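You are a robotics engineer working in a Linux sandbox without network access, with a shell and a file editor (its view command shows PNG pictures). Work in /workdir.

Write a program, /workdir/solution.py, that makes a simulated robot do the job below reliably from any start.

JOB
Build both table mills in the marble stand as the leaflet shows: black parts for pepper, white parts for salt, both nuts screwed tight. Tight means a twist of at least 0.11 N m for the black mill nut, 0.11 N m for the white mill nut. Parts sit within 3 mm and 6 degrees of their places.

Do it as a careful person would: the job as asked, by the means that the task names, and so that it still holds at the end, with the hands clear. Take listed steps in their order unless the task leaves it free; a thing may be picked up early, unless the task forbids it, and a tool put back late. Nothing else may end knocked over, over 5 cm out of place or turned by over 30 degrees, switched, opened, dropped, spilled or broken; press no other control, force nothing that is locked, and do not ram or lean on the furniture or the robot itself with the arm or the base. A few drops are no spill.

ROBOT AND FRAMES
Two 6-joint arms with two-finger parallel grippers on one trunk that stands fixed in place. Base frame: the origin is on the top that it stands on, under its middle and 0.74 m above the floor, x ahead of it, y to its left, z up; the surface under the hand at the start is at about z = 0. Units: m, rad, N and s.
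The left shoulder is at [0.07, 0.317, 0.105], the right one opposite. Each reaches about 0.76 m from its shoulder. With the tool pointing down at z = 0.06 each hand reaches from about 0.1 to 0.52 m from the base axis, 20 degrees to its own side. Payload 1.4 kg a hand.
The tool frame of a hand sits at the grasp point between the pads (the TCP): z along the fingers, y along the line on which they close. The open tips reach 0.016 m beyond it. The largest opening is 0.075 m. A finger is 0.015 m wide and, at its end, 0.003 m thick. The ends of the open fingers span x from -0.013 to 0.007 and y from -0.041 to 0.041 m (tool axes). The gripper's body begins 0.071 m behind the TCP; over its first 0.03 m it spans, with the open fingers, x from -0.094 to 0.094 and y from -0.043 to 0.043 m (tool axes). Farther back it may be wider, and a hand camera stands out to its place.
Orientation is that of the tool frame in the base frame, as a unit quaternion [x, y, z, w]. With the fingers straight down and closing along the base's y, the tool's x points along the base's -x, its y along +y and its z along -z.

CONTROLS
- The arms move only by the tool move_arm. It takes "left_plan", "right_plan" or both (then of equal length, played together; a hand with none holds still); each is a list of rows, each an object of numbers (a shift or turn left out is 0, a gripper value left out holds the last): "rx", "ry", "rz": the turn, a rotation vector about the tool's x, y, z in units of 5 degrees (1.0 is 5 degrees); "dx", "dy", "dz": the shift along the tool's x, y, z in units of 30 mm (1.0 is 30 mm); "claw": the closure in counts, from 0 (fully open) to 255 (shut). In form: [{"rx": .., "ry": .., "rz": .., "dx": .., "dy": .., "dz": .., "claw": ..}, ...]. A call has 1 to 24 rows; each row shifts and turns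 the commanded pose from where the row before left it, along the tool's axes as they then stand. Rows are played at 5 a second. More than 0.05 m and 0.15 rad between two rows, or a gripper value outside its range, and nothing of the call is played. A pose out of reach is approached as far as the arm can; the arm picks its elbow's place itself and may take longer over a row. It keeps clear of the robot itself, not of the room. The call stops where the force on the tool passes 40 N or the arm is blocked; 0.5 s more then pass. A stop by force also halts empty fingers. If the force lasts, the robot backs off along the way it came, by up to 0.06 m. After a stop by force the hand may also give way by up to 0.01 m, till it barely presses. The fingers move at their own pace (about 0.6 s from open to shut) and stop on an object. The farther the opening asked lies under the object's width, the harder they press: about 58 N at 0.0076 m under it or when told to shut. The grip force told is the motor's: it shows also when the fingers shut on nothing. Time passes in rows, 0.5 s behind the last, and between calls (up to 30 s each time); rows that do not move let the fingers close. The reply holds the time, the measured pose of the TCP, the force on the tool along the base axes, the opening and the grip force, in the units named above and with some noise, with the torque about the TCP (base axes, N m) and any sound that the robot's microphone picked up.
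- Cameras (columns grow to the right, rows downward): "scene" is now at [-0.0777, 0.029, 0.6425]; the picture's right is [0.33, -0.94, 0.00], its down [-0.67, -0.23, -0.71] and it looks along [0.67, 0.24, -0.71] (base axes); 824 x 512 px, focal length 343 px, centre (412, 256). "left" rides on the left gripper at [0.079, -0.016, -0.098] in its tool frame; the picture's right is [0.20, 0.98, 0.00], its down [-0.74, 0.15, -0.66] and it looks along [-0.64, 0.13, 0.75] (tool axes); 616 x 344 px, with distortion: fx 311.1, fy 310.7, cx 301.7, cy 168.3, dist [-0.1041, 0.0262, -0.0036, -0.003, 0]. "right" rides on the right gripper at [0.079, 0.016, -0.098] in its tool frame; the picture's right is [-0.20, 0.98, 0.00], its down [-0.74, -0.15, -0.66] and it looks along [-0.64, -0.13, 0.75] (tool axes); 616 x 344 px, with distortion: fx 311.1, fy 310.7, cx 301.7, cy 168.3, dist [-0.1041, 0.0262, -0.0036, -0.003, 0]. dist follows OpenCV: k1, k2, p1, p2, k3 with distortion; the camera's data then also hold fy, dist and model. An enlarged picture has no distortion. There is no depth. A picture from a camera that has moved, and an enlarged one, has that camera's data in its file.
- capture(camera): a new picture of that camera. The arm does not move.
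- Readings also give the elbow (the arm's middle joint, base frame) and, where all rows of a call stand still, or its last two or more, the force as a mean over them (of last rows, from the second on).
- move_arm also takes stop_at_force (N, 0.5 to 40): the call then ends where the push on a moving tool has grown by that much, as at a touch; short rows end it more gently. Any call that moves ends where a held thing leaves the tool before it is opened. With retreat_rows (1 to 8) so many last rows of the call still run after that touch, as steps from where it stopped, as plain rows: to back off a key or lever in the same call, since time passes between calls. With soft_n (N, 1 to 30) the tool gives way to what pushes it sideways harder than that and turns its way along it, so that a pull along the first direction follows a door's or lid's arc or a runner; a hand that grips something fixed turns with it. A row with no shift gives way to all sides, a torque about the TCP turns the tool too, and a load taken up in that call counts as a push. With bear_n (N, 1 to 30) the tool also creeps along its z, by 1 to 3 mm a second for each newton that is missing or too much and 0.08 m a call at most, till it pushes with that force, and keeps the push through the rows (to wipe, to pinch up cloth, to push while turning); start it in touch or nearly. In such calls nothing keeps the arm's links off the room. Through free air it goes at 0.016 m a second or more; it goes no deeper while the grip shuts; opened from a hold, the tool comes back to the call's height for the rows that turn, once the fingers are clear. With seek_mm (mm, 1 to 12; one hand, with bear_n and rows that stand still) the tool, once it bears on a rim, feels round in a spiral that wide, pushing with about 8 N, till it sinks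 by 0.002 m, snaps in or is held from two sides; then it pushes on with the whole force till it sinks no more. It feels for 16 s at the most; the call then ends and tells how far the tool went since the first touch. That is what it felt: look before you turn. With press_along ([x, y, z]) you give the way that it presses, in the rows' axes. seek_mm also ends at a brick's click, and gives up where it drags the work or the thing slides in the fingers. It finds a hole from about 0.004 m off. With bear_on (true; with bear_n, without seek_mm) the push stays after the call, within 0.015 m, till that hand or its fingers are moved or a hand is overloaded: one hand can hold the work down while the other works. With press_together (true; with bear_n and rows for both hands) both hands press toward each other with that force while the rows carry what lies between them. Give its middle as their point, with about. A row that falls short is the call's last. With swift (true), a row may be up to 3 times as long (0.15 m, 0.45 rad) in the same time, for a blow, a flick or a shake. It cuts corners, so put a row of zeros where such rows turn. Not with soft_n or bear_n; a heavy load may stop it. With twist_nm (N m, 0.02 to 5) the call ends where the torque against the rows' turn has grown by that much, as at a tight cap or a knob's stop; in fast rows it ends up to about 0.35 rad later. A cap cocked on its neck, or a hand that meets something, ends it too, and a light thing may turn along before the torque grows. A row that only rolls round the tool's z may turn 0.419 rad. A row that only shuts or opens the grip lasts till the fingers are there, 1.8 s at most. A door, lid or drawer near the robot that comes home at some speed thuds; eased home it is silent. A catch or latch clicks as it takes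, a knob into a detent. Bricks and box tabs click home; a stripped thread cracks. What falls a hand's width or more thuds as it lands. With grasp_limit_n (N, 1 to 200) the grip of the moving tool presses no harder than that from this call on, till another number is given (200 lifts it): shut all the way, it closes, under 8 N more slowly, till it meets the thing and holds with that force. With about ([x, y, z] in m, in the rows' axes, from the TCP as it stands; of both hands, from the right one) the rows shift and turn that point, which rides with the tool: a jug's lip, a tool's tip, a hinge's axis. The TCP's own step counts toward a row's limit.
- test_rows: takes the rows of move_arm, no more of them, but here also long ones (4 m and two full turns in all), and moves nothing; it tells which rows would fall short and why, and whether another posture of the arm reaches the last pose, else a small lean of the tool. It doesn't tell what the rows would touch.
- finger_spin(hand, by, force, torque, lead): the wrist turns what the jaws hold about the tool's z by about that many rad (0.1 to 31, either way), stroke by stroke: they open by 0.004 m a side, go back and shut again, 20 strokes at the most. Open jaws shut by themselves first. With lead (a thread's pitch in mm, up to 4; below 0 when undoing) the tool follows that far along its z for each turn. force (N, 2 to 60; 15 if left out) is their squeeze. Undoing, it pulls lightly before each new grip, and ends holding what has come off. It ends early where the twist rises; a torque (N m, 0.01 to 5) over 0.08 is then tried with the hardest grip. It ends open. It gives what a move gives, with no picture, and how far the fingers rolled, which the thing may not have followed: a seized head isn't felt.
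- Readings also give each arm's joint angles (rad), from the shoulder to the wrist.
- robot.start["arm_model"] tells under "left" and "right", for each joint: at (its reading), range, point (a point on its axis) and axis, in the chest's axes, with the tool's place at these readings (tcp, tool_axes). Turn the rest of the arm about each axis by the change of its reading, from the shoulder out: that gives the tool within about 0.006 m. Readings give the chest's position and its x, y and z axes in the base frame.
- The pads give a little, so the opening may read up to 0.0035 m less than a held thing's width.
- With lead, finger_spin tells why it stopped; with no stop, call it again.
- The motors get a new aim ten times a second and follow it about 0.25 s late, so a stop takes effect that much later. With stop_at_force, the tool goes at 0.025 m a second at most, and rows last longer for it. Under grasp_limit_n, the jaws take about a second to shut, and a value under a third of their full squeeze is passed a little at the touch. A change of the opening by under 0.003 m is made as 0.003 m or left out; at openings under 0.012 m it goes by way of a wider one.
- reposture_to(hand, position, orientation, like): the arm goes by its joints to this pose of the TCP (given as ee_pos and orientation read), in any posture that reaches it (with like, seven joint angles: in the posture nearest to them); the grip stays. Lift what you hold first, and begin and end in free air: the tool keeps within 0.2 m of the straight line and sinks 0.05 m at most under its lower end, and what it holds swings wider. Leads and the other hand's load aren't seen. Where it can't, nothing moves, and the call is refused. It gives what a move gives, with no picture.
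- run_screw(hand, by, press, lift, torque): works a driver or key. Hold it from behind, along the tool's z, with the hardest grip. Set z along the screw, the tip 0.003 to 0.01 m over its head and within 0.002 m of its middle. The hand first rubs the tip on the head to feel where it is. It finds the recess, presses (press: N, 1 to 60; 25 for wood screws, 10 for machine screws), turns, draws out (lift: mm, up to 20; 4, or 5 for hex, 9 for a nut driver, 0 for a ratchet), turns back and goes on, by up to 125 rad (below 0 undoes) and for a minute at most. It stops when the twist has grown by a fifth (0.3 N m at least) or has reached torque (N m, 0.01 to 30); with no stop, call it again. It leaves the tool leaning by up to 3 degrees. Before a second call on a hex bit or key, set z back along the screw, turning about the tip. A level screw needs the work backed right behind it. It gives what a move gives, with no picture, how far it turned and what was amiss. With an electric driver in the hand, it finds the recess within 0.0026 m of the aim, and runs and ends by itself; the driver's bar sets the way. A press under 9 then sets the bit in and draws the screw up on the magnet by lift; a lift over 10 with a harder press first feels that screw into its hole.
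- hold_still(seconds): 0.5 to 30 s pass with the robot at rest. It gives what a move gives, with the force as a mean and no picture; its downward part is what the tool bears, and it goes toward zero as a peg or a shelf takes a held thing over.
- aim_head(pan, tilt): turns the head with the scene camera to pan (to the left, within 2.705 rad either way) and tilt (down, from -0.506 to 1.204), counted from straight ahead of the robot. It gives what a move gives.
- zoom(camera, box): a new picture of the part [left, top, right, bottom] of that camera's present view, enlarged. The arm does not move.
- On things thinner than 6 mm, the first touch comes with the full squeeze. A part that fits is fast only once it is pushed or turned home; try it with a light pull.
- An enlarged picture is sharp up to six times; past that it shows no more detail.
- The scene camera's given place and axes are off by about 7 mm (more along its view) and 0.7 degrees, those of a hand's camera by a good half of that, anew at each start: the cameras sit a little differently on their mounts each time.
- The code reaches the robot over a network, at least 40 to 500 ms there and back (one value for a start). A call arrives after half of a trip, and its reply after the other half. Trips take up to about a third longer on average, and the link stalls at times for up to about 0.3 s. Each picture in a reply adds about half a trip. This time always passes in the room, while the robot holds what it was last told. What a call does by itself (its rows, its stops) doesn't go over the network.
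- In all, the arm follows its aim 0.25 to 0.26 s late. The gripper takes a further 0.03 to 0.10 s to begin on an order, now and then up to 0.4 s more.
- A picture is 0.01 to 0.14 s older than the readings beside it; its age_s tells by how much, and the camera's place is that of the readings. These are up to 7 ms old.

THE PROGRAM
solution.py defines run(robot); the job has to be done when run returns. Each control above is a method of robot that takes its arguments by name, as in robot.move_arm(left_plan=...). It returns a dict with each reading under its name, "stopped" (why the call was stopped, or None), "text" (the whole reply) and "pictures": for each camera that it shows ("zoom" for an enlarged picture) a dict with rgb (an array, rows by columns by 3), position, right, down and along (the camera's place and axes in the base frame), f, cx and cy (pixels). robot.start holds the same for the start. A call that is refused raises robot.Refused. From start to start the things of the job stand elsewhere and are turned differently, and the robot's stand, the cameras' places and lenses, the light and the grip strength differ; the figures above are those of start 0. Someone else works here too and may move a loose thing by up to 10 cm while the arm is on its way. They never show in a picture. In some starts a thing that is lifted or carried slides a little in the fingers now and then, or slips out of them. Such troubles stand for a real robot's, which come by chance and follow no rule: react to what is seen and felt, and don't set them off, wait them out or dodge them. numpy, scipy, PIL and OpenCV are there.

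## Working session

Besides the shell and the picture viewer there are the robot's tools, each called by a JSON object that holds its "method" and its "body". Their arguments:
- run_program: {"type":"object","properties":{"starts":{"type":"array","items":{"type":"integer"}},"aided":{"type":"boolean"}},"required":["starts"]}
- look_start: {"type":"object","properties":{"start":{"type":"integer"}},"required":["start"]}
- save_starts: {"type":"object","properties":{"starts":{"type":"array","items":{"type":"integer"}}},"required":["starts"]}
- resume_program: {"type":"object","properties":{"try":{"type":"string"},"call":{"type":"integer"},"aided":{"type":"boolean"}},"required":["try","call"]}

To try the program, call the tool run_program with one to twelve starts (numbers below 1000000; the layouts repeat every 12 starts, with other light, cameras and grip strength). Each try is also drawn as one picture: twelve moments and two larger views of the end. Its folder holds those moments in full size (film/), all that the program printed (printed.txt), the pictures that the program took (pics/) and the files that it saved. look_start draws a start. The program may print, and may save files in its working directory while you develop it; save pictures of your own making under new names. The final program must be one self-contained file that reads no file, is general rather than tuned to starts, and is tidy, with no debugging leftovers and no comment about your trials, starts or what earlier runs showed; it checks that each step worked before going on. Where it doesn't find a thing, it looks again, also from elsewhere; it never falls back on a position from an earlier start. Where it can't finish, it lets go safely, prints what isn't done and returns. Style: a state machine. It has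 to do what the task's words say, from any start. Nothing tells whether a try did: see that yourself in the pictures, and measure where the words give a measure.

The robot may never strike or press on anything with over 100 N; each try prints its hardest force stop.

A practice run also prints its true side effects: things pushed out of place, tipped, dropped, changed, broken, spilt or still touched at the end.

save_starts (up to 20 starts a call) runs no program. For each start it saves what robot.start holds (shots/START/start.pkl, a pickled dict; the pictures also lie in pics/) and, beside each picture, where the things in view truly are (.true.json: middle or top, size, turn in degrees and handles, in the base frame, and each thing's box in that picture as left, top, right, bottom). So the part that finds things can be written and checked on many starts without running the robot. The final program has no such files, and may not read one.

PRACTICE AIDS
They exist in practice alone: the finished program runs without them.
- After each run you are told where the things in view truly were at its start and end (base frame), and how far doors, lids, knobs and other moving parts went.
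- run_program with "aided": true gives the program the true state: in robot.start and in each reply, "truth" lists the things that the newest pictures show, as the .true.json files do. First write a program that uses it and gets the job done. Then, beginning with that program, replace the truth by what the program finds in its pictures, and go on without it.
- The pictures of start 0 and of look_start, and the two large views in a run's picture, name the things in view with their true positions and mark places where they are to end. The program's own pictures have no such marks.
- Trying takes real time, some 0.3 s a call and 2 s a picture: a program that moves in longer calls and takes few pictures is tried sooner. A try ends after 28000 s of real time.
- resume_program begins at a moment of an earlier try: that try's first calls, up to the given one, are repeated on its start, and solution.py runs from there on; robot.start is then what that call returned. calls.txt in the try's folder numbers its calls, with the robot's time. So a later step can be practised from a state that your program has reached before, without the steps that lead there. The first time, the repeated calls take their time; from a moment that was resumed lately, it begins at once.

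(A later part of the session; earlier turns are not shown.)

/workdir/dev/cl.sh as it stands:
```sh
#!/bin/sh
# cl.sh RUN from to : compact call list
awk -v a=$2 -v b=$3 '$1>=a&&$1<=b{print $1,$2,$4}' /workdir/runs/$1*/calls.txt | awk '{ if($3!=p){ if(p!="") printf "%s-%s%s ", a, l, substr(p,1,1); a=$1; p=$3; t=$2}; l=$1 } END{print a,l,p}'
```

View /tmp/a.png

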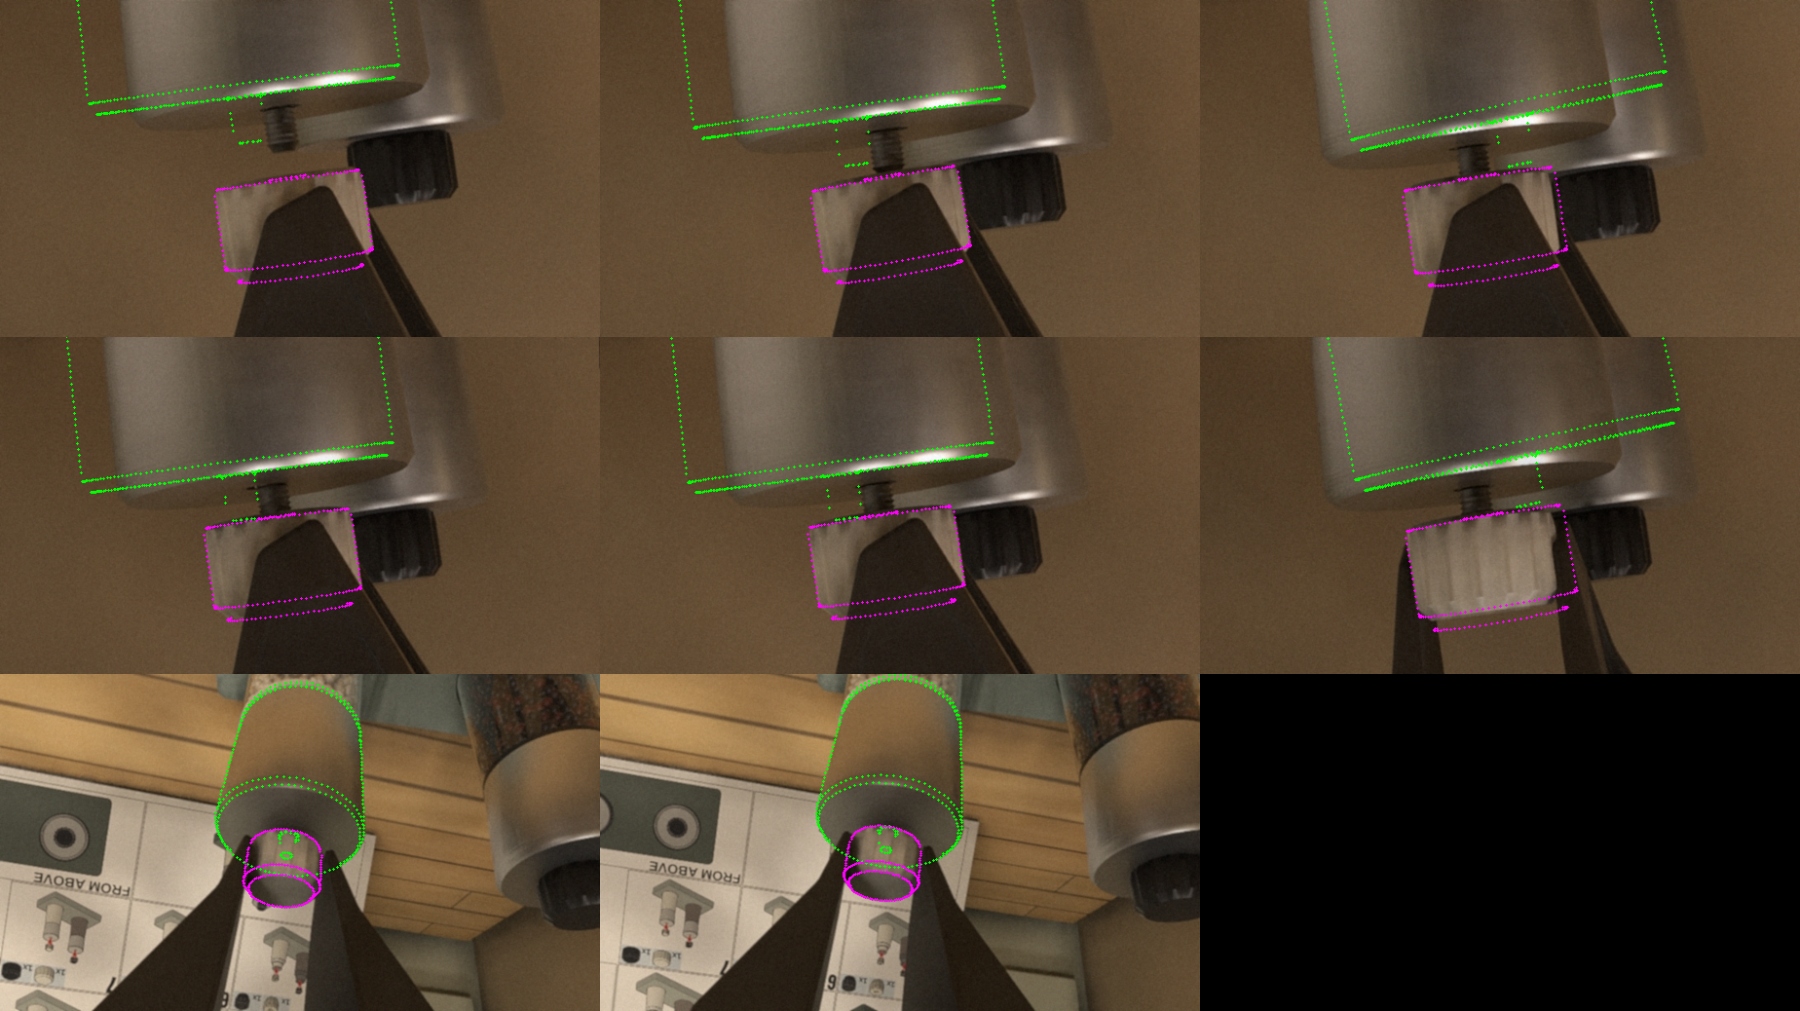

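```bash
cd /workdir/dev; sed -n 85,172p p3_arm.py; cat t29.py | head -60; sh cl.sh 054_start127 1070 1300
```

```text
        p, R, (shoulder, elbow, knuckle, wrist), pin = self.links(q)
        links = [(wrist + 0.04 * pin, 0.037), (wrist + 0.072 * pin, 0.037), (knuckle, 0.048), (elbow, 0.055)]
        links += [(elbow + (knuckle - elbow) * t, 0.048) for t in (0.25, 0.5, 0.75)]
        links += [(shoulder + (elbow - shoulder) * t, 0.042) for t in (0.75, 0.5, 0.25)] + [(shoulder, 0.055)]
        centres = np.concatenate([p[..., None, :] + carried[:, :3] @ np.swapaxes(R, -1, -2),
                                  np.stack([centre for centre, _ in links], axis=-2)], axis=-2)
        return centres, np.r_[carried[:, 3], [radius for _, radius in links]]


class Link:
    """The calls to the robot, and its latest readings."""

    def __init__(self, robot):
        self.robot, self.readings = robot, dict(robot.start)

    def call(self, control, **arguments):
        try:
            reply = getattr(self.robot, control)(**arguments)
        except self.robot.Refused as refusal:
            raise Trouble(f"{control} was refused: {refusal}") from None
        self.readings.update(reply)
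        return reply


class Camera:
    """Takes enlarged pictures of chosen spots. `error` is where, by its given place, it sees the base frame."""

    def __init__(self, link, name):
        self.link, self.name, self.error = link, name, ORIGIN
        self.whole = View(link.call("capture", camera=name)["pictures"][name])

    def nominal(self, points):
        """Where these points would have to be for the first picture to show them as the next one will."""
        return self.error.point(points)

    def mounting_error(self):
        return np.zeros(3)

    def enlarge(self, pixel, times):
        half = self.whole.size / (2 * np.clip(times, 1.0, 6.0))
        middle = np.clip(pixel, half, self.whole.size - half)
        box = [float(v) for v in (*(middle - half), *(middle + half))]
        view = View(self.link.call("zoom", camera=self.name, box=box)["pictures"]["zoom"])
        view.eye, view.axes = self.error.local(view.eye + self.mounting_error()), view.axes @ self.error.R
        return view

    def look(self, points, border):
        """A picture that holds these points and `border` (m) around them."""
        points = self.nominal(np.atleast_2d(points))
        pixels = self.whole.project(points)
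        pad = border * self.whole.f / max(self.whole.depth(points).min(), 0.03)
        low, high = pixels.min(axis=0) - pad, pixels.max(axis=0) + pad
        return self.enlarge((low + high) / 2, (self.whole.size / (high - low)).min())


class HeadCamera(Camera):
    """Looks down on the whole table; the plates under the arms show how far off its given place is."""

    def __init__(self, link):
        link.call("aim_head", pan=0.15, tilt=1.0)
        super().__init__(link, "scene")
        view = self.look(PLATES.corners, 0.03)
        fit = Fit(view, PLATES, ORIGIN, 0.015, vec(0.03, 0.012, 0.025), pivot=view.eye[2]).run(6)
        if fit.score > 0.5:
            self.error = fit.pose


class HandCamera(Camera):
    """Its pictures are placed by the arm's readings and by `shift`, its measured offset on the mount."""

    def __init__(self, arm):
        super().__init__(arm.link, arm.name)
        self.arm, self.first_pose, self.shift, self.trust = arm, arm.pose, np.zeros(3), 0.6
        self.place = arm.pose.local(self.whole.eye)
        self.sight = unit(self.whole.axes[2] - 0.2 * self.whole.axes[1]) @ arm.pose.R

    def nominal(self, points):
        return self.first_pose.point(self.arm.pose.local(super().nominal(points)) - self.shift)

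    def mounting_error(self):
        return self.arm.pose.R @ self.shift

    def frames(self, local):
        """Whether points, given in the tool's frame, show in the picture beyond the fingers."""
        pixels = self.whole.project(self.first_pose.point(local))
        return self.whole.holds(pixels, 30) & (pixels[..., 1] < 0.6 * self.whole.size[1])

    def with_bearings(self, landmarks, screens):
"""first sight with the scene group, offline"""
import sys,glob,re,pickle,time,numpy as np,cv2,mill
from mill import *
from pics import picfiles
from rep import picture
from mont import mont
np.set_printoptions(precision=1,suppress=True,linewidth=170)
class One:
    def __init__(o,p,name): o.p=p; o.name=name
    def look(o,*a): return View(o.p)
ims=[]
for run in sys.argv[1:]:
    R=f'../runs/{run}'; L=open(R+'/printed.txt').read().split('\n'); P=picfiles(run)
    moves=[int(l.split()[0]) for l in open(R+'/calls.txt') if l[0].isdigit() and l.split()[3]=='move_arm']
    snaps=sorted(int(f.split('/')[-1][:-4]) for f in glob.glob(R+'/snap/*'))
    for i,l in enumerate(L):
        m=re.match(r'\[(\d+) .*DELIVER',l)
        if not m: continue
        n=int(m.group(1)); g=re.match(r'\s*(\d+) G ',next((x for x in L[i+1:i+4] if ' G [' in x),''))
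        gr=re.search(r'-> \[(.*?)\] \[(.*?)\] w ([\d.]+)',L[i-1])
        if not g or not gr: continue
        N=int(g.group(1)); first=max(k for k in moves if k<N)+1
        job=pickle.load(open(f'{R}/snap/{max(s for s in snaps if s<n)}.pkl','rb')); crew=job.crew; arm=crew.left
        pk=next(x for x in L[i::-1] if 'PICK' in x).split(); kind=pk[6]
        if kind=='jar': continue
        done=next((x for x in L[i:] if 'is in place' in x),'')
        cands=[ml for ml in job.world.mills if ml.needs() and ml.needs()[0][0]==kind and ml.needs()[0][1]==pk[5]]
        ml=max(cands,key=lambda ml:ml.well[1])
        pics=[picture(P[k]) for k in range(first,N+1)]
        lp=pics[0]; c=arm.camera; v=View(lp); v.eye=v.eye+0
        Rt=v.axes.T@(c.whole.axes@c.first_pose.R); p=v.eye-Rt@c.place
        crew.link.readings.update({'left_ee_pos':p,'left_orientation':Rotation.from_matrix(Rt).as_quat(),'left_gripper_width':float(gr.group(3))})
        lp['position']=v.eye+Rt@c.shift
        arm.grip=Pose.along(np.array(gr.group(1).split(),float)*MM,unit(np.array(gr.group(2).split(),float)))
        rp=next((q for q in pics if norm(np.array(q['position'])-v.eye)>.02),None)
        G=Gauge(crew,ml,kind); out=f'{run[4:]} {N} {kind[:3]}'
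        arm.camera=One(lp,'left')
        for cam in (arm.camera,One(rp,'right')):
            if cam.p is None: continue
            well=Pose(ml.well); t=time.time(); view=cam.look()
            gs=G.first_sight(cam,G.expected()); t=time.time()-t
            new=G.fit_mill(cam,G.expected(),False,gs)
            old=G.fit_mill(cam,G.expected(),False,[(well,.014,.06)]); old=G.fit_mill(cam,G.expected(),False,[(old.pose,.003,.015)])
            d=norm(view.project(new.pose.on_axis(.12))-view.project(old.pose.on_axis(.12)))/new.scale*1000
            out+=f' | {cam.name[0]} new {new.score:.2f} old {old.score:.2f} d{d:.0f} tilt{np.degrees(angle_between(new.pose.axis,old.pose.axis)):.0f} {t:.0f}s'
            if cam is arm.camera: G.frame=new.pose
            if d>2 or new.score<.6:
                im=(255*(view.rgb[...,::-1]/255)**(1/1.4)).astype(np.uint8).copy()
                for f,col in((old,(0,0,255)),(new,(0,255,0))):
                    for u in view.project(f.edges(f.pose)[0]): cv2.circle(im,tuple(int(round(x)) for x in u),1,col,-1)
                cv2.putText(im,f'{run} {N} {cam.name}',(4,14),0,.5,(255,255,0)); ims.append(im)
        print(out,flush=True)
if ims: mont(ims,3,'/tmp/a.png',None)
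1070-1070m 1071-1071z 1072-1073m 1074-1074z 1075-1075t 1076-1077m 1078-1083z 1084-1084m 1085-1087z 1088-1088m 1089-1091z 1092-1092m 1093-1095z 1096-1096m 1097-1099z 1100-1100m 1101-1103z 1104-1104m 1105-1107z 1108-1108m 1109-1111z 1112-1112m 1113-1115z 1116-1116m 1117-1119z 1120-1120m 1121-1123z 1124-1124m 1125-1127z 1128-1128m 1129-1131z 1132-1132m 1133-1135z 1136-1136m 1137-1139z 1140-1140m 1141-1143z 1144-1144m 1145-1147z 1148-1148m 1149-1151z 1152-1152m 1153-1155z 1156-1156m 1157-1159z 1160-1160m 1161-1163z 1164-1164m 1165-1167z 1168-1168m 1169-1171z 1172-1172m 1173-1175z 1176-1176m 1177-1179z 1180-1180m 1181-1183z 1184-1184m 1185-1187z 1188-1188m 1189-1191z 1192-1192m 1193-1195z 1196-1196m 1197-1199z 1200-1200m 1201-1203z 1204-1205m 1206-1216z 1217-1217t 1218-1219m 1220-1225z 1226-1226m 1227-1229z 1230-1230m 1231-1233z 1234-1234m 1235-1237z 1238-1238m 1239-1241z 1242-1242m 1243-1245z 1246-1246m 1247-1249z 1250-1250m 1251-1253z 1254-1254m 1255-1257z 1258-1258m 1259-1261z 1262-1262m 1263-1265z 1266-1266m 1267-1269z 1270-1270m 1271-1273z 1274-1274m 1275-1277z 1278-1278m 1279-1281z 1282-1282m 1283-1285z 1286-1288m 1289-1291z 1292-1293m 1294 1300 zoom
```

```bash
cd /workdir/dev; ls; wc -l p[0-9]_*.py; cat p9_fit.py
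```

```text
__pycache__
bak10
bak11
bak12
bak13
bak14
bak15
bak6
bak7
bak8
bak9
build.sh
cl.sh
crops.py
dbg.py
ds.py
e1.py
e150.py
e2.py
e3.py
e4.py
e5.py
e6.py
e7.py
e90.py
e91.py
e92.py
ed.py
emu.py
exp_aided1.py
final.py
final_032.py
first.py
g.sh
geo.py
gr.py
hc.py
jars.pkl
jl.sh
kin0.py
lay.py
lg.sh
lib0.py
lint.py
log.txt
mill.py
mont.py
ov.py
ovs.py
p1_base.py
p2_vision.py
p3_arm.py
p4_world.py
p5_survey.py
p6_plan.py
p7_scout.py
p8_pick.py
p9_fit.py
p9_job.py
pics.py
plot.py
rec.py
rep.py
rs.sh
show.py
sm.py
stub.py
stub_inject.py
t1.py
t10.py
t11.py
t12.py
t13.py
t14.py
t15.py
t16.py
t17.py
t18.py
t19.py
t2.py
t20.py
t21.py
t22.py
t23.py
t24.py
t25.py
t26.py
t27.py
t28.py
t29.py
t3.py
t30.py
t31.py
t32.py
t33.py
t34.py
t35.py
t36.py
t37.py
t38.py
t39.py
t4.py
t40.py
t41.py
t42.py
t43.py
t44.py
t45.py
t46.py
t47.py
t48.py
t49.py
t5.py
t50.py
t51.py
t52.py
t53.py
t54.py
t55.py
t56.py
t57.py
t58.py
t59.py
t6.py
t60.py
t61.py
t62.py
t63.py
t64.py
t65.py
t66.py
t67.py
t68.py
t69.py
t7.py
t70.py
t71.py
t72.py
t73.py
t74.py
t75.py
t76.py
t77.py
t78.py
t8.py
t80.py
t81.py
t82.py
t83.py
t84.py
t9.py
vt.py
wrapl.py
   130 p1_base.py
   567 p2_vision.py
   352 p3_arm.py
   186 p4_world.py
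   424 p5_survey.py
   159 p6_plan.py
   113 p7_scout.py
   430 p8_pick.py
   448 p9_fit.py
   197 p9_job.py
  3006 total


# ---------------------------------------------------------------------------------- fitting parts in

class Gauge:
    """Tells where a part is in its mill's frame. Each camera measures well across its line of sight."""

    def __init__(self, crew, mill, kind):
        self.crew, self.arm, self.mill, self.kind, self.part = crew, crew.left, mill, kind, SHAPES[kind]
        self.key = 0.044 if kind == "crown" else 0.0        # the height on the part that has to meet its mate
        self.cameras, self.vantages = [self.arm.camera], []
        self.seen, self.bias = {}, {}       # by camera: where it sees the mill, and how it misplaces the held part
        self.place, self.scores = None, []  # of the last reading
        self.frame = Pose(mill.well)        # the mill, in the left arm's readings
        self.upright = UP @ self.arm.pose.R         # in the tool's frame, as it was planned
        self.neighbours = [(other.shape, Pose(other.well - mill.well))
                           for other in crew.world.mills if other.parts and other is not mill]
        place = crew.world.stand.shifted(-mill.well)
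        stand = Block(place.point(STAND.corners) / MM,
                      [(place.point(line) / MM, weight) for line, weight in STAND.lines])
        if kind == "jar":
            self.base, self.span, self.marks = stand, (-0.02, 0.02), np.array(circle(0, 0, 0.01, 0.05))
        else:
            self.base = mill.shapes[STEPS.index(kind) - 1]
            self.span, self.marks = (0.02, 0.16), np.array(circle(0, 0, 0.07, 0.028) + circle(0, 0, 0.15, 0.02))
        self.scene = Group([(self.base, ORIGIN)] + self.neighbours + [(stand, ORIGIN)] * (kind != "jar"))

    def expected(self):
        return self.frame.inverse() * self.arm.pose * self.arm.grip

    def fingers(self, place):
        """The left fingers for a camera that sees the mill at `place`."""
        return [(shape, place * self.frame.inverse() * pose) for shape, pose in self.arm.fingers()]

    def screens(self, camera, place):
        """What may hide mill or part from this camera, which sees the mill at `place`."""
        neighbours = [(shape, place * pose) for shape, pose in self.neighbours]
        return neighbours + [self.arm.body(0.7)] * (camera is self.crew.head)

    def fit_mill(self, camera, part, close, guesses):
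        """Fits the mill, in a picture that also holds the part, by guesses (pose, spread, tilt) till one does well."""
        place, spread, _ = guesses[0]
        part = place * part
        marks = place.point(self.marks)
        if close:
            marks = [part.on_axis(-0.025), part.on_axis(0.028), place.on_axis(GATES[self.kind][0][0] - 0.02)]
        view = camera.look(np.vstack([marks, part.point(self.part.corners)]), 2 * np.max(spread))
        screens = self.screens(camera, place) + self.fingers(place) + [(self.part, part)]
        best = None
        for guess in guesses:
            if best is None or best.score < 0.75:
                fit = Fit(view, self.base, *guess, screens, self.span).run()
                best = fit if best is None or fit.score > best.score + 0.06 else best
        return best

    def first_sight(self, camera, part):
        """Guesses for the mill, from a picture of the whole stand. A camera errs most in where it points."""
        own = camera is self.arm.camera
        well = self.frame if own else Pose(self.mill.well)
        view = camera.look(well.point(self.scene.corners), 0.02)
        screens = self.fingers(well) + [(self.part, well * part)] + [self.arm.body(0.7)] * (not own)
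        pose = rough_fit(view, self.scene, well, screens, np.mean(self.span)).pose
        thought, seen = (place.on_axis(np.mean(self.span)) - view.eye for place in (well, pose))
        aimed = well.turned(turn_onto(thought, seen), view.eye)
        sight = aimed.p - view.eye
        guesses = [(aimed, lopsided(sight, 0.008, 0.003), lopsided(sight, 0.05, 0.03)), (pose, 0.003, 0.02)]
        return guesses[::-1] if own else guesses

    def find_mill(self, camera, part):
        """The fit of the mill for this camera; the part should be at this pose on it."""
        own = camera is self.arm.camera
        if camera not in self.seen:
            fit = self.fit_mill(camera, part, False, self.first_sight(camera, part))
            self.seen[camera] = fit.pose
        elif own:
            fit = self.fit_mill(camera, part, False, [(self.frame, 0.003, 0.015)])
        if not own:
            guesses = [(self.seen[camera], vec(0.002, 0.002, rise), 0.004) for rise in (0.0004, 0.0015)]
            fit = self.fit_mill(camera, part, self.kind != "jar", guesses)
        if fit.score < 0.45:
            del self.seen[camera]
            return None
        self.seen[camera] = fit.pose
        self.frame = fit.pose if own else self.frame
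        return fit

    def find_hand(self, camera, base, spread):
        """Where the mill would be, going by the left fingers in another camera's picture; None if they don't show."""
        tool = base.pose * self.frame.inverse() * self.arm.pose
        shape = finger_pair(1 if tool.local(base.view.eye)[1] > 0 else -1, self.arm.opening)
        screens = self.screens(camera, base.pose) + [(self.base, base.pose), (self.part, base.pose * self.expected())]
        fit = Fit(base.view, shape, tool, spread, 0.015, screens).run()
        self.hand = fit  #DBG
        return fit.pose * tool.inverse() * base.pose if fit.score > 0.5 else None

    def find_part(self, camera, base, guess, sights, held):
        """Fits the part in the mill's picture; near the line on which another camera saw it, if one did."""
        jar = self.kind == "jar"
        narrow, wide, tilt = (0.008, 0.014, 0.1) if jar else (0.003, 0.012, 0.04)
        for guess, eye, _ in list(sights.values())[:1]:
            line = base.pose.R @ (guess.p - eye)
            narrow, wide, tilt = lopsided(line, 0.003, 0.001), lopsided(line, 0.012, 0.002), 0.03
        hand = held and not jar and self.find_hand(camera, base, wide)
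        place, mill = hand or base.pose, (self.base, base.pose)
        screens = self.screens(camera, base.pose) + self.fingers(place) + [mill]
        if held and self.kind == "spring":
            fit = CoilFit(base.view, mill, place * guess, (narrow + wide) / 2, tilt, screens).run()
            return fit if fit.score > 0.33 else None
        searches = [(wide, 0.42 if jar else 0.52)] if held else []
        if hand or jar or not held or len(self.scores) > 1:
            searches.insert(0, (narrow, 0.36 if held and jar else 0.42))
        for spread, least in searches:
            fit = Fit(base.view, self.part, place * guess, spread, tilt, screens).run()
            if fit.score > least:
                return fit
        return None

    def read(self, resting=None):
        """The part's pose: of the held part, or of one that should be `resting` at this height."""
        arm, sights, held = self.arm, {}, resting is None
        expected = self.expected if held else lambda: Pose(UP * resting)
        for camera in self.cameras:
            own = camera is arm.camera
            if own and self.kind == "jar":
                if held:
                    arm.review_grip()
                continue
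            base = self.find_mill(camera, expected())
            if own and held:
                part = arm.review_grip([(self.base, self.frame)])
            else:
                part = base and self.find_part(camera, base, expected(), sights, held)
            if base and part:
                eye = base.pose.local(base.view.eye)
                sights[camera] = base.pose.inverse() * part.pose, eye, min(base.score, part.score)
            self.log(camera, base, base and part)  #DBG
        self.scores = [score for *_, score in sights.values()]
        if not sights:
            raise Gone(f"the {self.kind} is not seen at the {self.mill}")
        if held and len(sights) == 1:
            sights = {camera: (pose.shifted(-self.bias.get(camera, np.zeros(3))), *rest)
                      for camera, (pose, *rest) in sights.items()}
        play = 0.004 if held else 0.0005 if self.kind == "nut" else 0.0015
        pose = self.place = self.fuse(sights.values(), expected(), play)
        if held:
            if angle_between(pose.axis @ arm.pose.R, self.upright) > 0.3:
                raise Trouble(f"the {self.kind} has turned in the fingers")
            if len(sights) > 1:
                self.bias = {camera: seen.on_axis(self.key) - pose.on_axis(self.key)
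                             for camera, (seen, *_) in sights.items()}
            part = arm.pose * arm.grip
            self.frame = Pose.along(part.p, self.frame.R @ (expected().axis + UP - pose.axis))
            self.frame = self.frame.shifted(part.on_axis(self.key) - self.frame.point(pose.on_axis(self.key)))
        return pose

    def sees(self, resting, witnesses):
        """Whether this many cameras see the part about this height, one of them clearly."""
            self.read(resting)
        return len(self.scores) >= witnesses and max(self.scores) > 0.56

    def fuse(self, sights, prior, play):
        """Joins the cameras' poses, each weighed by what it can tell, with a prior that has `play` sideways."""
        weights = [np.diag(1 / vec(play, play, 0.006) ** 2)], [np.eye(3) / 0.06 ** 2]
        values = [prior.on_axis(self.key)], [prior.axis]
        for pose, eye, score in sights:
            distance, way = norm(pose.p - eye), unit(pose.on_axis(self.key) - eye)
            along, sideways = np.outer(way, way), np.outer(*[unit(np.cross(way, UP))] * 2)
            blur, depth_blur = 0.00015 + 0.0005 * distance, 0.015 * distance
            weights[0].append(score ** 2 * ((np.eye(3) - along) / blur ** 2 + along / depth_blur ** 2))
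            weights[1].append(score ** 2 * (sideways / 0.01 ** 2 + (np.eye(3) - sideways) / 0.04 ** 2))
            values[0].append(pose.on_axis(self.key))
            values[1].append(pose.axis)
        point, axis = (np.linalg.solve(sum(W), sum(w @ v for w, v in zip(W, V))) for W, V in zip(weights, values))
        return Pose.along(point - unit(axis) * self.key, unit(axis))

    @property
    def spot(self):
        """How far off the mill's axis the part was last seen."""
        return at_height(self.place.on_axis(self.key), 0)

    def tool_for(self, height, spot):
        """The tool's pose that brings the held part squarely to this height."""
        held = self.arm.pose * self.arm.grip
        turn, key = turn_onto(held.axis, self.frame.axis), held.on_axis(self.key)
        turn *= np.clip(1 - 0.012 / (norm(turn) + 1e-9), 0, 1)
        return self.arm.pose.turned(turn, key).shifted(spot + UP * (height + self.key) - self.frame.local(key))


class Aim:
    """Where a mill's axis lies in a gauge's readings, which are a little off; each try at a gate tells more."""

    SPOTS = np.stack(grid(*[np.linspace(-4, 4, 33) * MM] * 2, [0.0]), axis=1)

    def __init__(self):
        self.belief = (1 + (norm(self.SPOTS) / (1.6 * MM)) ** 2) ** -2.5

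    def chances(self, spots, play):
        """Of getting through from each of these spots, for each place that the axis may have."""
        return 0.5 + 0.5 * np.tanh((play - cdist(spots, self.SPOTS)) / (0.5 * MM))

    def best(self, play):
        return self.SPOTS[np.argmax(self.chances(self.SPOTS, play) @ self.belief)]

    def note(self, spot, play, passed):
        chance = self.chances(spot[None], play)[0]
        self.belief *= 0.15 + (chance if passed else 1 - chance)


class Fitter:
    """Fits the part in the left hand into its mill, and screws nuts down."""

    PUSH = 0.0055       # how far past a gate a part is told to go
    SAFE = 20           # N; the force that stops a part's moves over a mill
    SWING = 1.6         # of one stroke at a nut
    NUT_HOLD, NUT_OPENING = 0.007, 0.04

    def __init__(self, crew):
        self.crew, self.world, self.arm = crew, crew.world, crew.left

    def berth(self, mill, kind, grip):
        """A posture that holds a part, gripped like this, over its mill; None if there is none."""
        if grip.axis[2] > -0.7 or grip.axis[0] > 0.05 or abs(grip.local(TIPS)[2] - HOLDS[kind]) > 0.015:
            return None
        spins = TURNS + self.crew.chance.uniform(0, 0.17)
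        stations = [(HOVERS[kind], 0.0), (GATES[kind][0][0], 0.0), (RELEASES[kind] + 0.003, 0.0)]
        stations += [(SEATS[kind], -self.SWING * share) for share in (0.33, 0.67, 1.0)] * (kind == "nut")
        upright = Pose.along(np.zeros(3), grip.axis).R.T
        R = np.array([[rot(UP * (spin + swing)) @ upright for _, swing in stations] for spin in spins])
        p = mill.well + np.array([UP * height for height, _ in stations]) - R @ grip.p
        planner = self.crew.planner(self.arm, 2 * SHAPES[kind].radius + 0.02, without=(mill, STAND))
        q, slack, room = planner.judge(p, R)
        cost = planner.discomfort(slack, room) + 0.5 * np.abs(q[:, 0, 5] + q[:, -1, 5])
        if kind == "jar":
            cost += 1.5 * planner.hiding(q[:, 1], mill.well + circle(0, 0, 0.014, 0.04)[::4], self.crew.head.whole.eye)
        else:       # the left camera should look across the right one, which looks along y
            cost += 0.8 * unit(R[:, 0] @ self.arm.camera.sight * vec(1, 1, 0))[:, 1] ** 2
        order = [i for i in np.argsort(cost)[:8] if room[i] > 0]
        allowed = (i for i in order if self.arm.reaches(list(map(Pose, p[i], R[i]))))
        return q[next(allowed, order[0]), 0] if order else None

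    def approach(self, mill, kind, posture):
        """Brings the left hand over a mill and has that watched."""
        self.crew.travel(self.arm, posture)
        gauge = Gauge(self.crew, mill, kind)
        self.watch(gauge)
        return gauge

    def watch(self, gauge):
        """Brings the right camera to a new place that shows the mill from the side; if need be, the head helps."""
        crew, mill, jar = self.crew, gauge.mill, gauge.kind == "jar"
        heights = (0.1, 0.125, 0.148, 0.155 + gauge.part.height / 2)
        shaft = [(0.02 * (-1) ** i, 0, z) for i, z in enumerate(heights)]
        points = mill.well + (circle(0, 0, 0.014, 0.03)[:40:5] if jar else shaft)
        others = [other.well for other in self.world.mills if other.parts and other is not mill]
        screens = self.world.solids(without=(mill, STAND)) + [self.arm.body(0.5)]
        screens += [(drum(18, 160), Pose(well)) for well in others]
        partner = crew.head.whole.eye if jar else self.arm.pose.point(self.arm.camera.place)
        for leans in ((0.25, 0.4, 0.55), (0.6, 0.75, 0.9))[not jar:]:
            posture = crew.planner(crew.right, WIDEST).vantage(points, screens, others, leans, partner, gauge.vantages)
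            if posture is not None:
                break
        gauge.cameras, gauge.seen = [self.arm.camera], {}
        if jar or posture is None or gauge.vantages:
            gauge.cameras.append(crew.head)
        if posture is not None:
            gauge.cameras.insert(1, crew.right.camera)
            crew.right.open(WIDEST)
            crew.travel(crew.right, posture)
            gauge.vantages.append(crew.right.pose.point(crew.right.camera.place))

    def hover(self, mill, kind, height):
        """Opens the left hand; gives a posture over the mill from which it could grip the part at this height."""
        self.arm.open(2 * SHAPES[kind].radius + 0.02)
        for lean in (0.35, 0.45, 0.55, 0.65)[kind == "jar":]:
            posture = self.berth(mill, kind, tips_at(UP * height, pointing(0.0, lean)).inverse())
            if posture is not None:
                return posture
        raise Trouble(f"the left hand cannot get at the {kind} of the {mill}")

    def move_part(self, gauge, height, aim):
        """Moves the part to this height and toward the aim; a small miss only in part, as the joints stick and slip."""
        miss = gauge.spot - aim
        goal = gauge.tool_for(height, aim + 0.3 * miss * (norm(miss) < 0.0025))
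        self.arm.slide(goal, step=0.006, stop_at_force=self.SAFE)
        self.arm.check_load()
        gauge.read()

    def align(self, gauge, gate, aim, play):
        """Brings the part in line just over a gate, sinking a little with each correction."""
        tolerance = max(0.8 * play, 0.9 * MM)
        for clear in (0.011, 0.008, 0.006, 0.005, 0.004, 0.004, 0.004, None):
            miss, tilt, over = norm(gauge.spot - aim), angle_between(gauge.place.axis, UP), gauge.place.p[2] - gate
            if max(miss / tolerance, tilt / 0.035) < (1 if clear else 2.5) and 0.001 < over < 0.009:
                return
            if clear:
                self.move_part(gauge, gate + np.clip(over, 0.004, clear), aim)
        raise Trouble(f"the {gauge.kind} does not come in line with the {gauge.mill}")

    def peck(self, gauge, rise, shift, sink):
        """Lifts the part, shifts it and pushes it down; tells whether the force stopped that."""
        steps = [UP * rise * t for t in (0, 0.5, 1)] + [shift + UP * (rise - sink * t) for t in (0, 0, 0.4, 0.7, 1)]
        stopped = self.arm.play(self.arm.rows([self.arm.pose.shifted(step) for step in steps]), stop_at_force=self.SAFE)
        self.arm.check_load()
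        gauge.read()
        return stopped

    def pass_gate(self, gauge, gate, play, aim):
        """Tries the part at a gate with short pushes, each time where it most likely gets through."""
        for _ in range(4):
            self.align(gauge, gate, aim.best(play), play)
            if play > 3 * MM:
                return
            rise, sink = 0.0, gauge.place.p[2] - gate + self.PUSH
            for _ in range(4):
                stopped = self.peck(gauge, rise, 0.8 * (aim.best(play) - gauge.spot), sink)
                passed = gauge.place.p[2] < gate - 0.002
                aim.note(gauge.spot, play, passed)
                if passed:
                    return
                if stopped:
                    break
                rise = sink = self.PUSH + 0.004
            self.lift(gauge, 0.005 + self.PUSH * (not stopped))
        raise Trouble(f"the {gauge.kind} keeps catching on the {gauge.mill}")

    def lift(self, gauge, rise):
        self.arm.slide(self.arm.pose.shifted(UP * rise), step=0.004)
        gauge.read()

    def sight(self, gauge):
        """The first reading of the held part, by two cameras; for a jar, one will do in the end."""
        for attempt in range(5):
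            if attempt in (2, 4):
                self.watch(gauge)
            self.arm.check_load()
                gauge.read()
            if len(gauge.scores) > (gauge.kind != "jar" or attempt < 2):
                return gauge.place
        raise Trouble(f"no two cameras see the {gauge.kind} over the {gauge.mill}")

    def insert(self, gauge):
        """Takes the part through its gates and down to where it is let go; higher if it has slid up in the fingers."""
        kind, aim, height = gauge.kind, Aim(), self.sight(gauge).p[2]
        for gate, play in GATES[kind]:
            if gate < height + 0.003:
                self.pass_gate(gauge, gate, play, aim)
        slid = np.clip(HOLDS[kind] - self.arm.grip.local(TIPS)[2], 0, 0.005) * (kind in ("spring", "cone"))
        if gauge.place.p[2] > RELEASES[kind] + slid + 0.0015:
            goal = gauge.tool_for(RELEASES[kind] + slid - 0.001, (gauge.spot + aim.best(play)) / 2)
            self.arm.slide(goal, step=0.004, stop_at_force=12)

    def fit_in(self, gauge):
        arm, kind = self.arm, gauge.kind
        self.insert(gauge)
        if kind == "nut":
            self.start_thread(gauge)
        arm.let_go()
        gauge.mill.add(kind)
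        if kind != "nut":
            arm.slide(arm.pose.shifted(-arm.pose.axis * 0.05), step=0.008)

    def seated(self, gauge, witnesses):
        """Whether a part sits in its place, rather than at a gate. At least this many cameras have to see it."""
        low = SEATS[gauge.kind]
        high, places = RELEASES["nut"] if gauge.kind == "nut" else low, {}
        for attempt in range(3):
            if attempt:
                self.watch(gauge)
            for height in [high] + [gate for gate, _ in GATES[gauge.kind] if gate > high + 0.005]:
                if max(places, default=0.0) < 1.2 and gauge.sees(height, witnesses):
                    places[sum(gauge.scores) + 0.1 * (height == high)] = gauge.place
            if places:
                place = gauge.place = places[max(places)]
                in_line = norm(place.p[:2]) < 0.004 and angle_between(place.axis, UP) < 0.1
                return in_line and low - 0.007 < place.p[2] < high + 0.003
        raise Gone(f"the {gauge.kind} is not seen on the {gauge.mill}")

    def arc(self, frame, angle, step):
        """The poses that turn the hand about the mill's axis."""
        return [self.arm.pose.turned(frame.axis * turn, frame.p)
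                for turn in np.linspace(0, angle, int(abs(angle) / step) + 2)]

    def pressed_stroke(self, frame, press, twist):
        """Presses the held nut along the mill's axis and turns it; tells whether the twist stopped that at once."""
        arm, before = self.arm, self.arm.pose
        down = [float(v) for v in -frame.axis @ arm.pose.R]
        rows = arm.rows([arm.pose] * 5 + self.arc(frame, -self.SWING, 0.085))
        stopped = arm.play(rows, bear_n=press, press_along=down, twist_nm=twist)
        if not stopped:
            arm.slide(arm.pose.shifted(UP * press * 0.4 * MM))
        self.turned = norm(rotvec_of(arm.pose.R @ before.R.T))  #DBG
        return stopped and norm(rotvec_of(arm.pose.R @ before.R.T)) < 0.35

    def start_thread(self, gauge):
        """Turns the nut onto its thread, and tries it with a light pull."""
        self.pressed_stroke(gauge.frame, 5, 0.3)
        self.arm.check_load()
        self.arm.slide(self.arm.pose.shifted(UP * 0.004), step=0.002, stop_at_force=10)
        if gauge.read().p[2] > RELEASES["nut"] + 0.0015:
            raise Trouble(f"the nut did not take the thread of the {gauge.mill}")
        self.arm.slide(self.arm.pose.shifted(-UP * 0.003), step=0.002, stop_at_force=8)

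    def aim_at_nut(self, gauge, height, axes):
        """Sets the open fingers round the nut; tells how high the nut is."""
        for _ in range(5):
            height = gauge.read(resting=height).p[2]
            goal = tips_at(gauge.frame.on_axis(height + self.NUT_HOLD), axes)
            miss = norm(goal.p - self.arm.pose.p)
            if miss > 0.0015:
                self.arm.slide(goal, step=0.005, stop_at_force=12 if miss > 0.004 else None)
            if miss < 0.004 and norm(goal.p - self.arm.pose.p) < 0.002:
                return height
        raise Trouble(f"the fingers do not get round the nut of the {gauge.mill}")

    def screw(self, mill):
        """Runs the nut down with light strokes; then presses, so that the jar holds, and turns till the twist rises."""
        self.crew.travel(self.arm, self.hover(mill, "nut", self.NUT_HOLD))
        arm, gauge = self.arm, Gauge(self.crew, mill, "nut")
        arm.open(self.NUT_OPENING)
        heights = [gauge.read(resting=RELEASES["nut"] - 0.003).p[2]]
        axes = rot(turn_onto(UP, gauge.frame.axis)) @ arm.pose.R
        heights.append(self.aim_at_nut(gauge, heights[-1], axes))
        while heights[-1] > SEATS["nut"] + 0.0011 and (len(heights) < 8 or heights[-1] < heights[-7] - 0.0005):
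            arc = self.arc(gauge.frame, -self.SWING, 0.146)
            rows = [arm.claw_row(0.0), *arm.rows(arc), arm.claw_row(self.NUT_OPENING), *arm.rows(arc[::-1])]
            arm.play(rows, grasp_limit_n=GRIP_FORCE)
            self.report(heights[-1], False, False)  #DBG
            heights.append(self.aim_at_nut(gauge, heights[-1], axes))
        stops, nut = 0, Thing("nut", mill.colour, Pose(mill.well))
        for press in np.minimum(np.linspace(13, 25, 30), 19):
            arm.take(nut, gauge.frame * Pose(UP * heights[-1]), GRIP_FORCE + 10)
            stops = stops + 1 if self.pressed_stroke(gauge.frame, press, 0.33) else 0
            self.report(heights[-1], press, stops)  #DBG
            arm.open(self.NUT_OPENING)
            arm.load = None
            if stops == 2:
                if heights[-1] > SEATS["nut"] + 0.002:
                    raise Trouble(f"the nut of the {mill} jams above its seat")
                arm.slide(arm.pose.shifted(0.04 * UP - 0.02 * arm.pose.axis), step=0.01)
                mill.tight = True
                return
            back = rotvec_of(axes @ arm.pose.R.T) @ gauge.frame.axis
            lift = UP * max(0.0, heights[-1] + self.NUT_HOLD + 0.002 - gauge.frame.local(arm.pose.point(TIPS))[2])
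            arm.play(arm.rows([arm.pose] + [pose.shifted(lift) for pose in self.arc(gauge.frame, back, 0.146)]))
            heights.append(self.aim_at_nut(gauge, heights[-1], axes))
        raise Trouble(f"the nut of the {mill} does not get tight")
```

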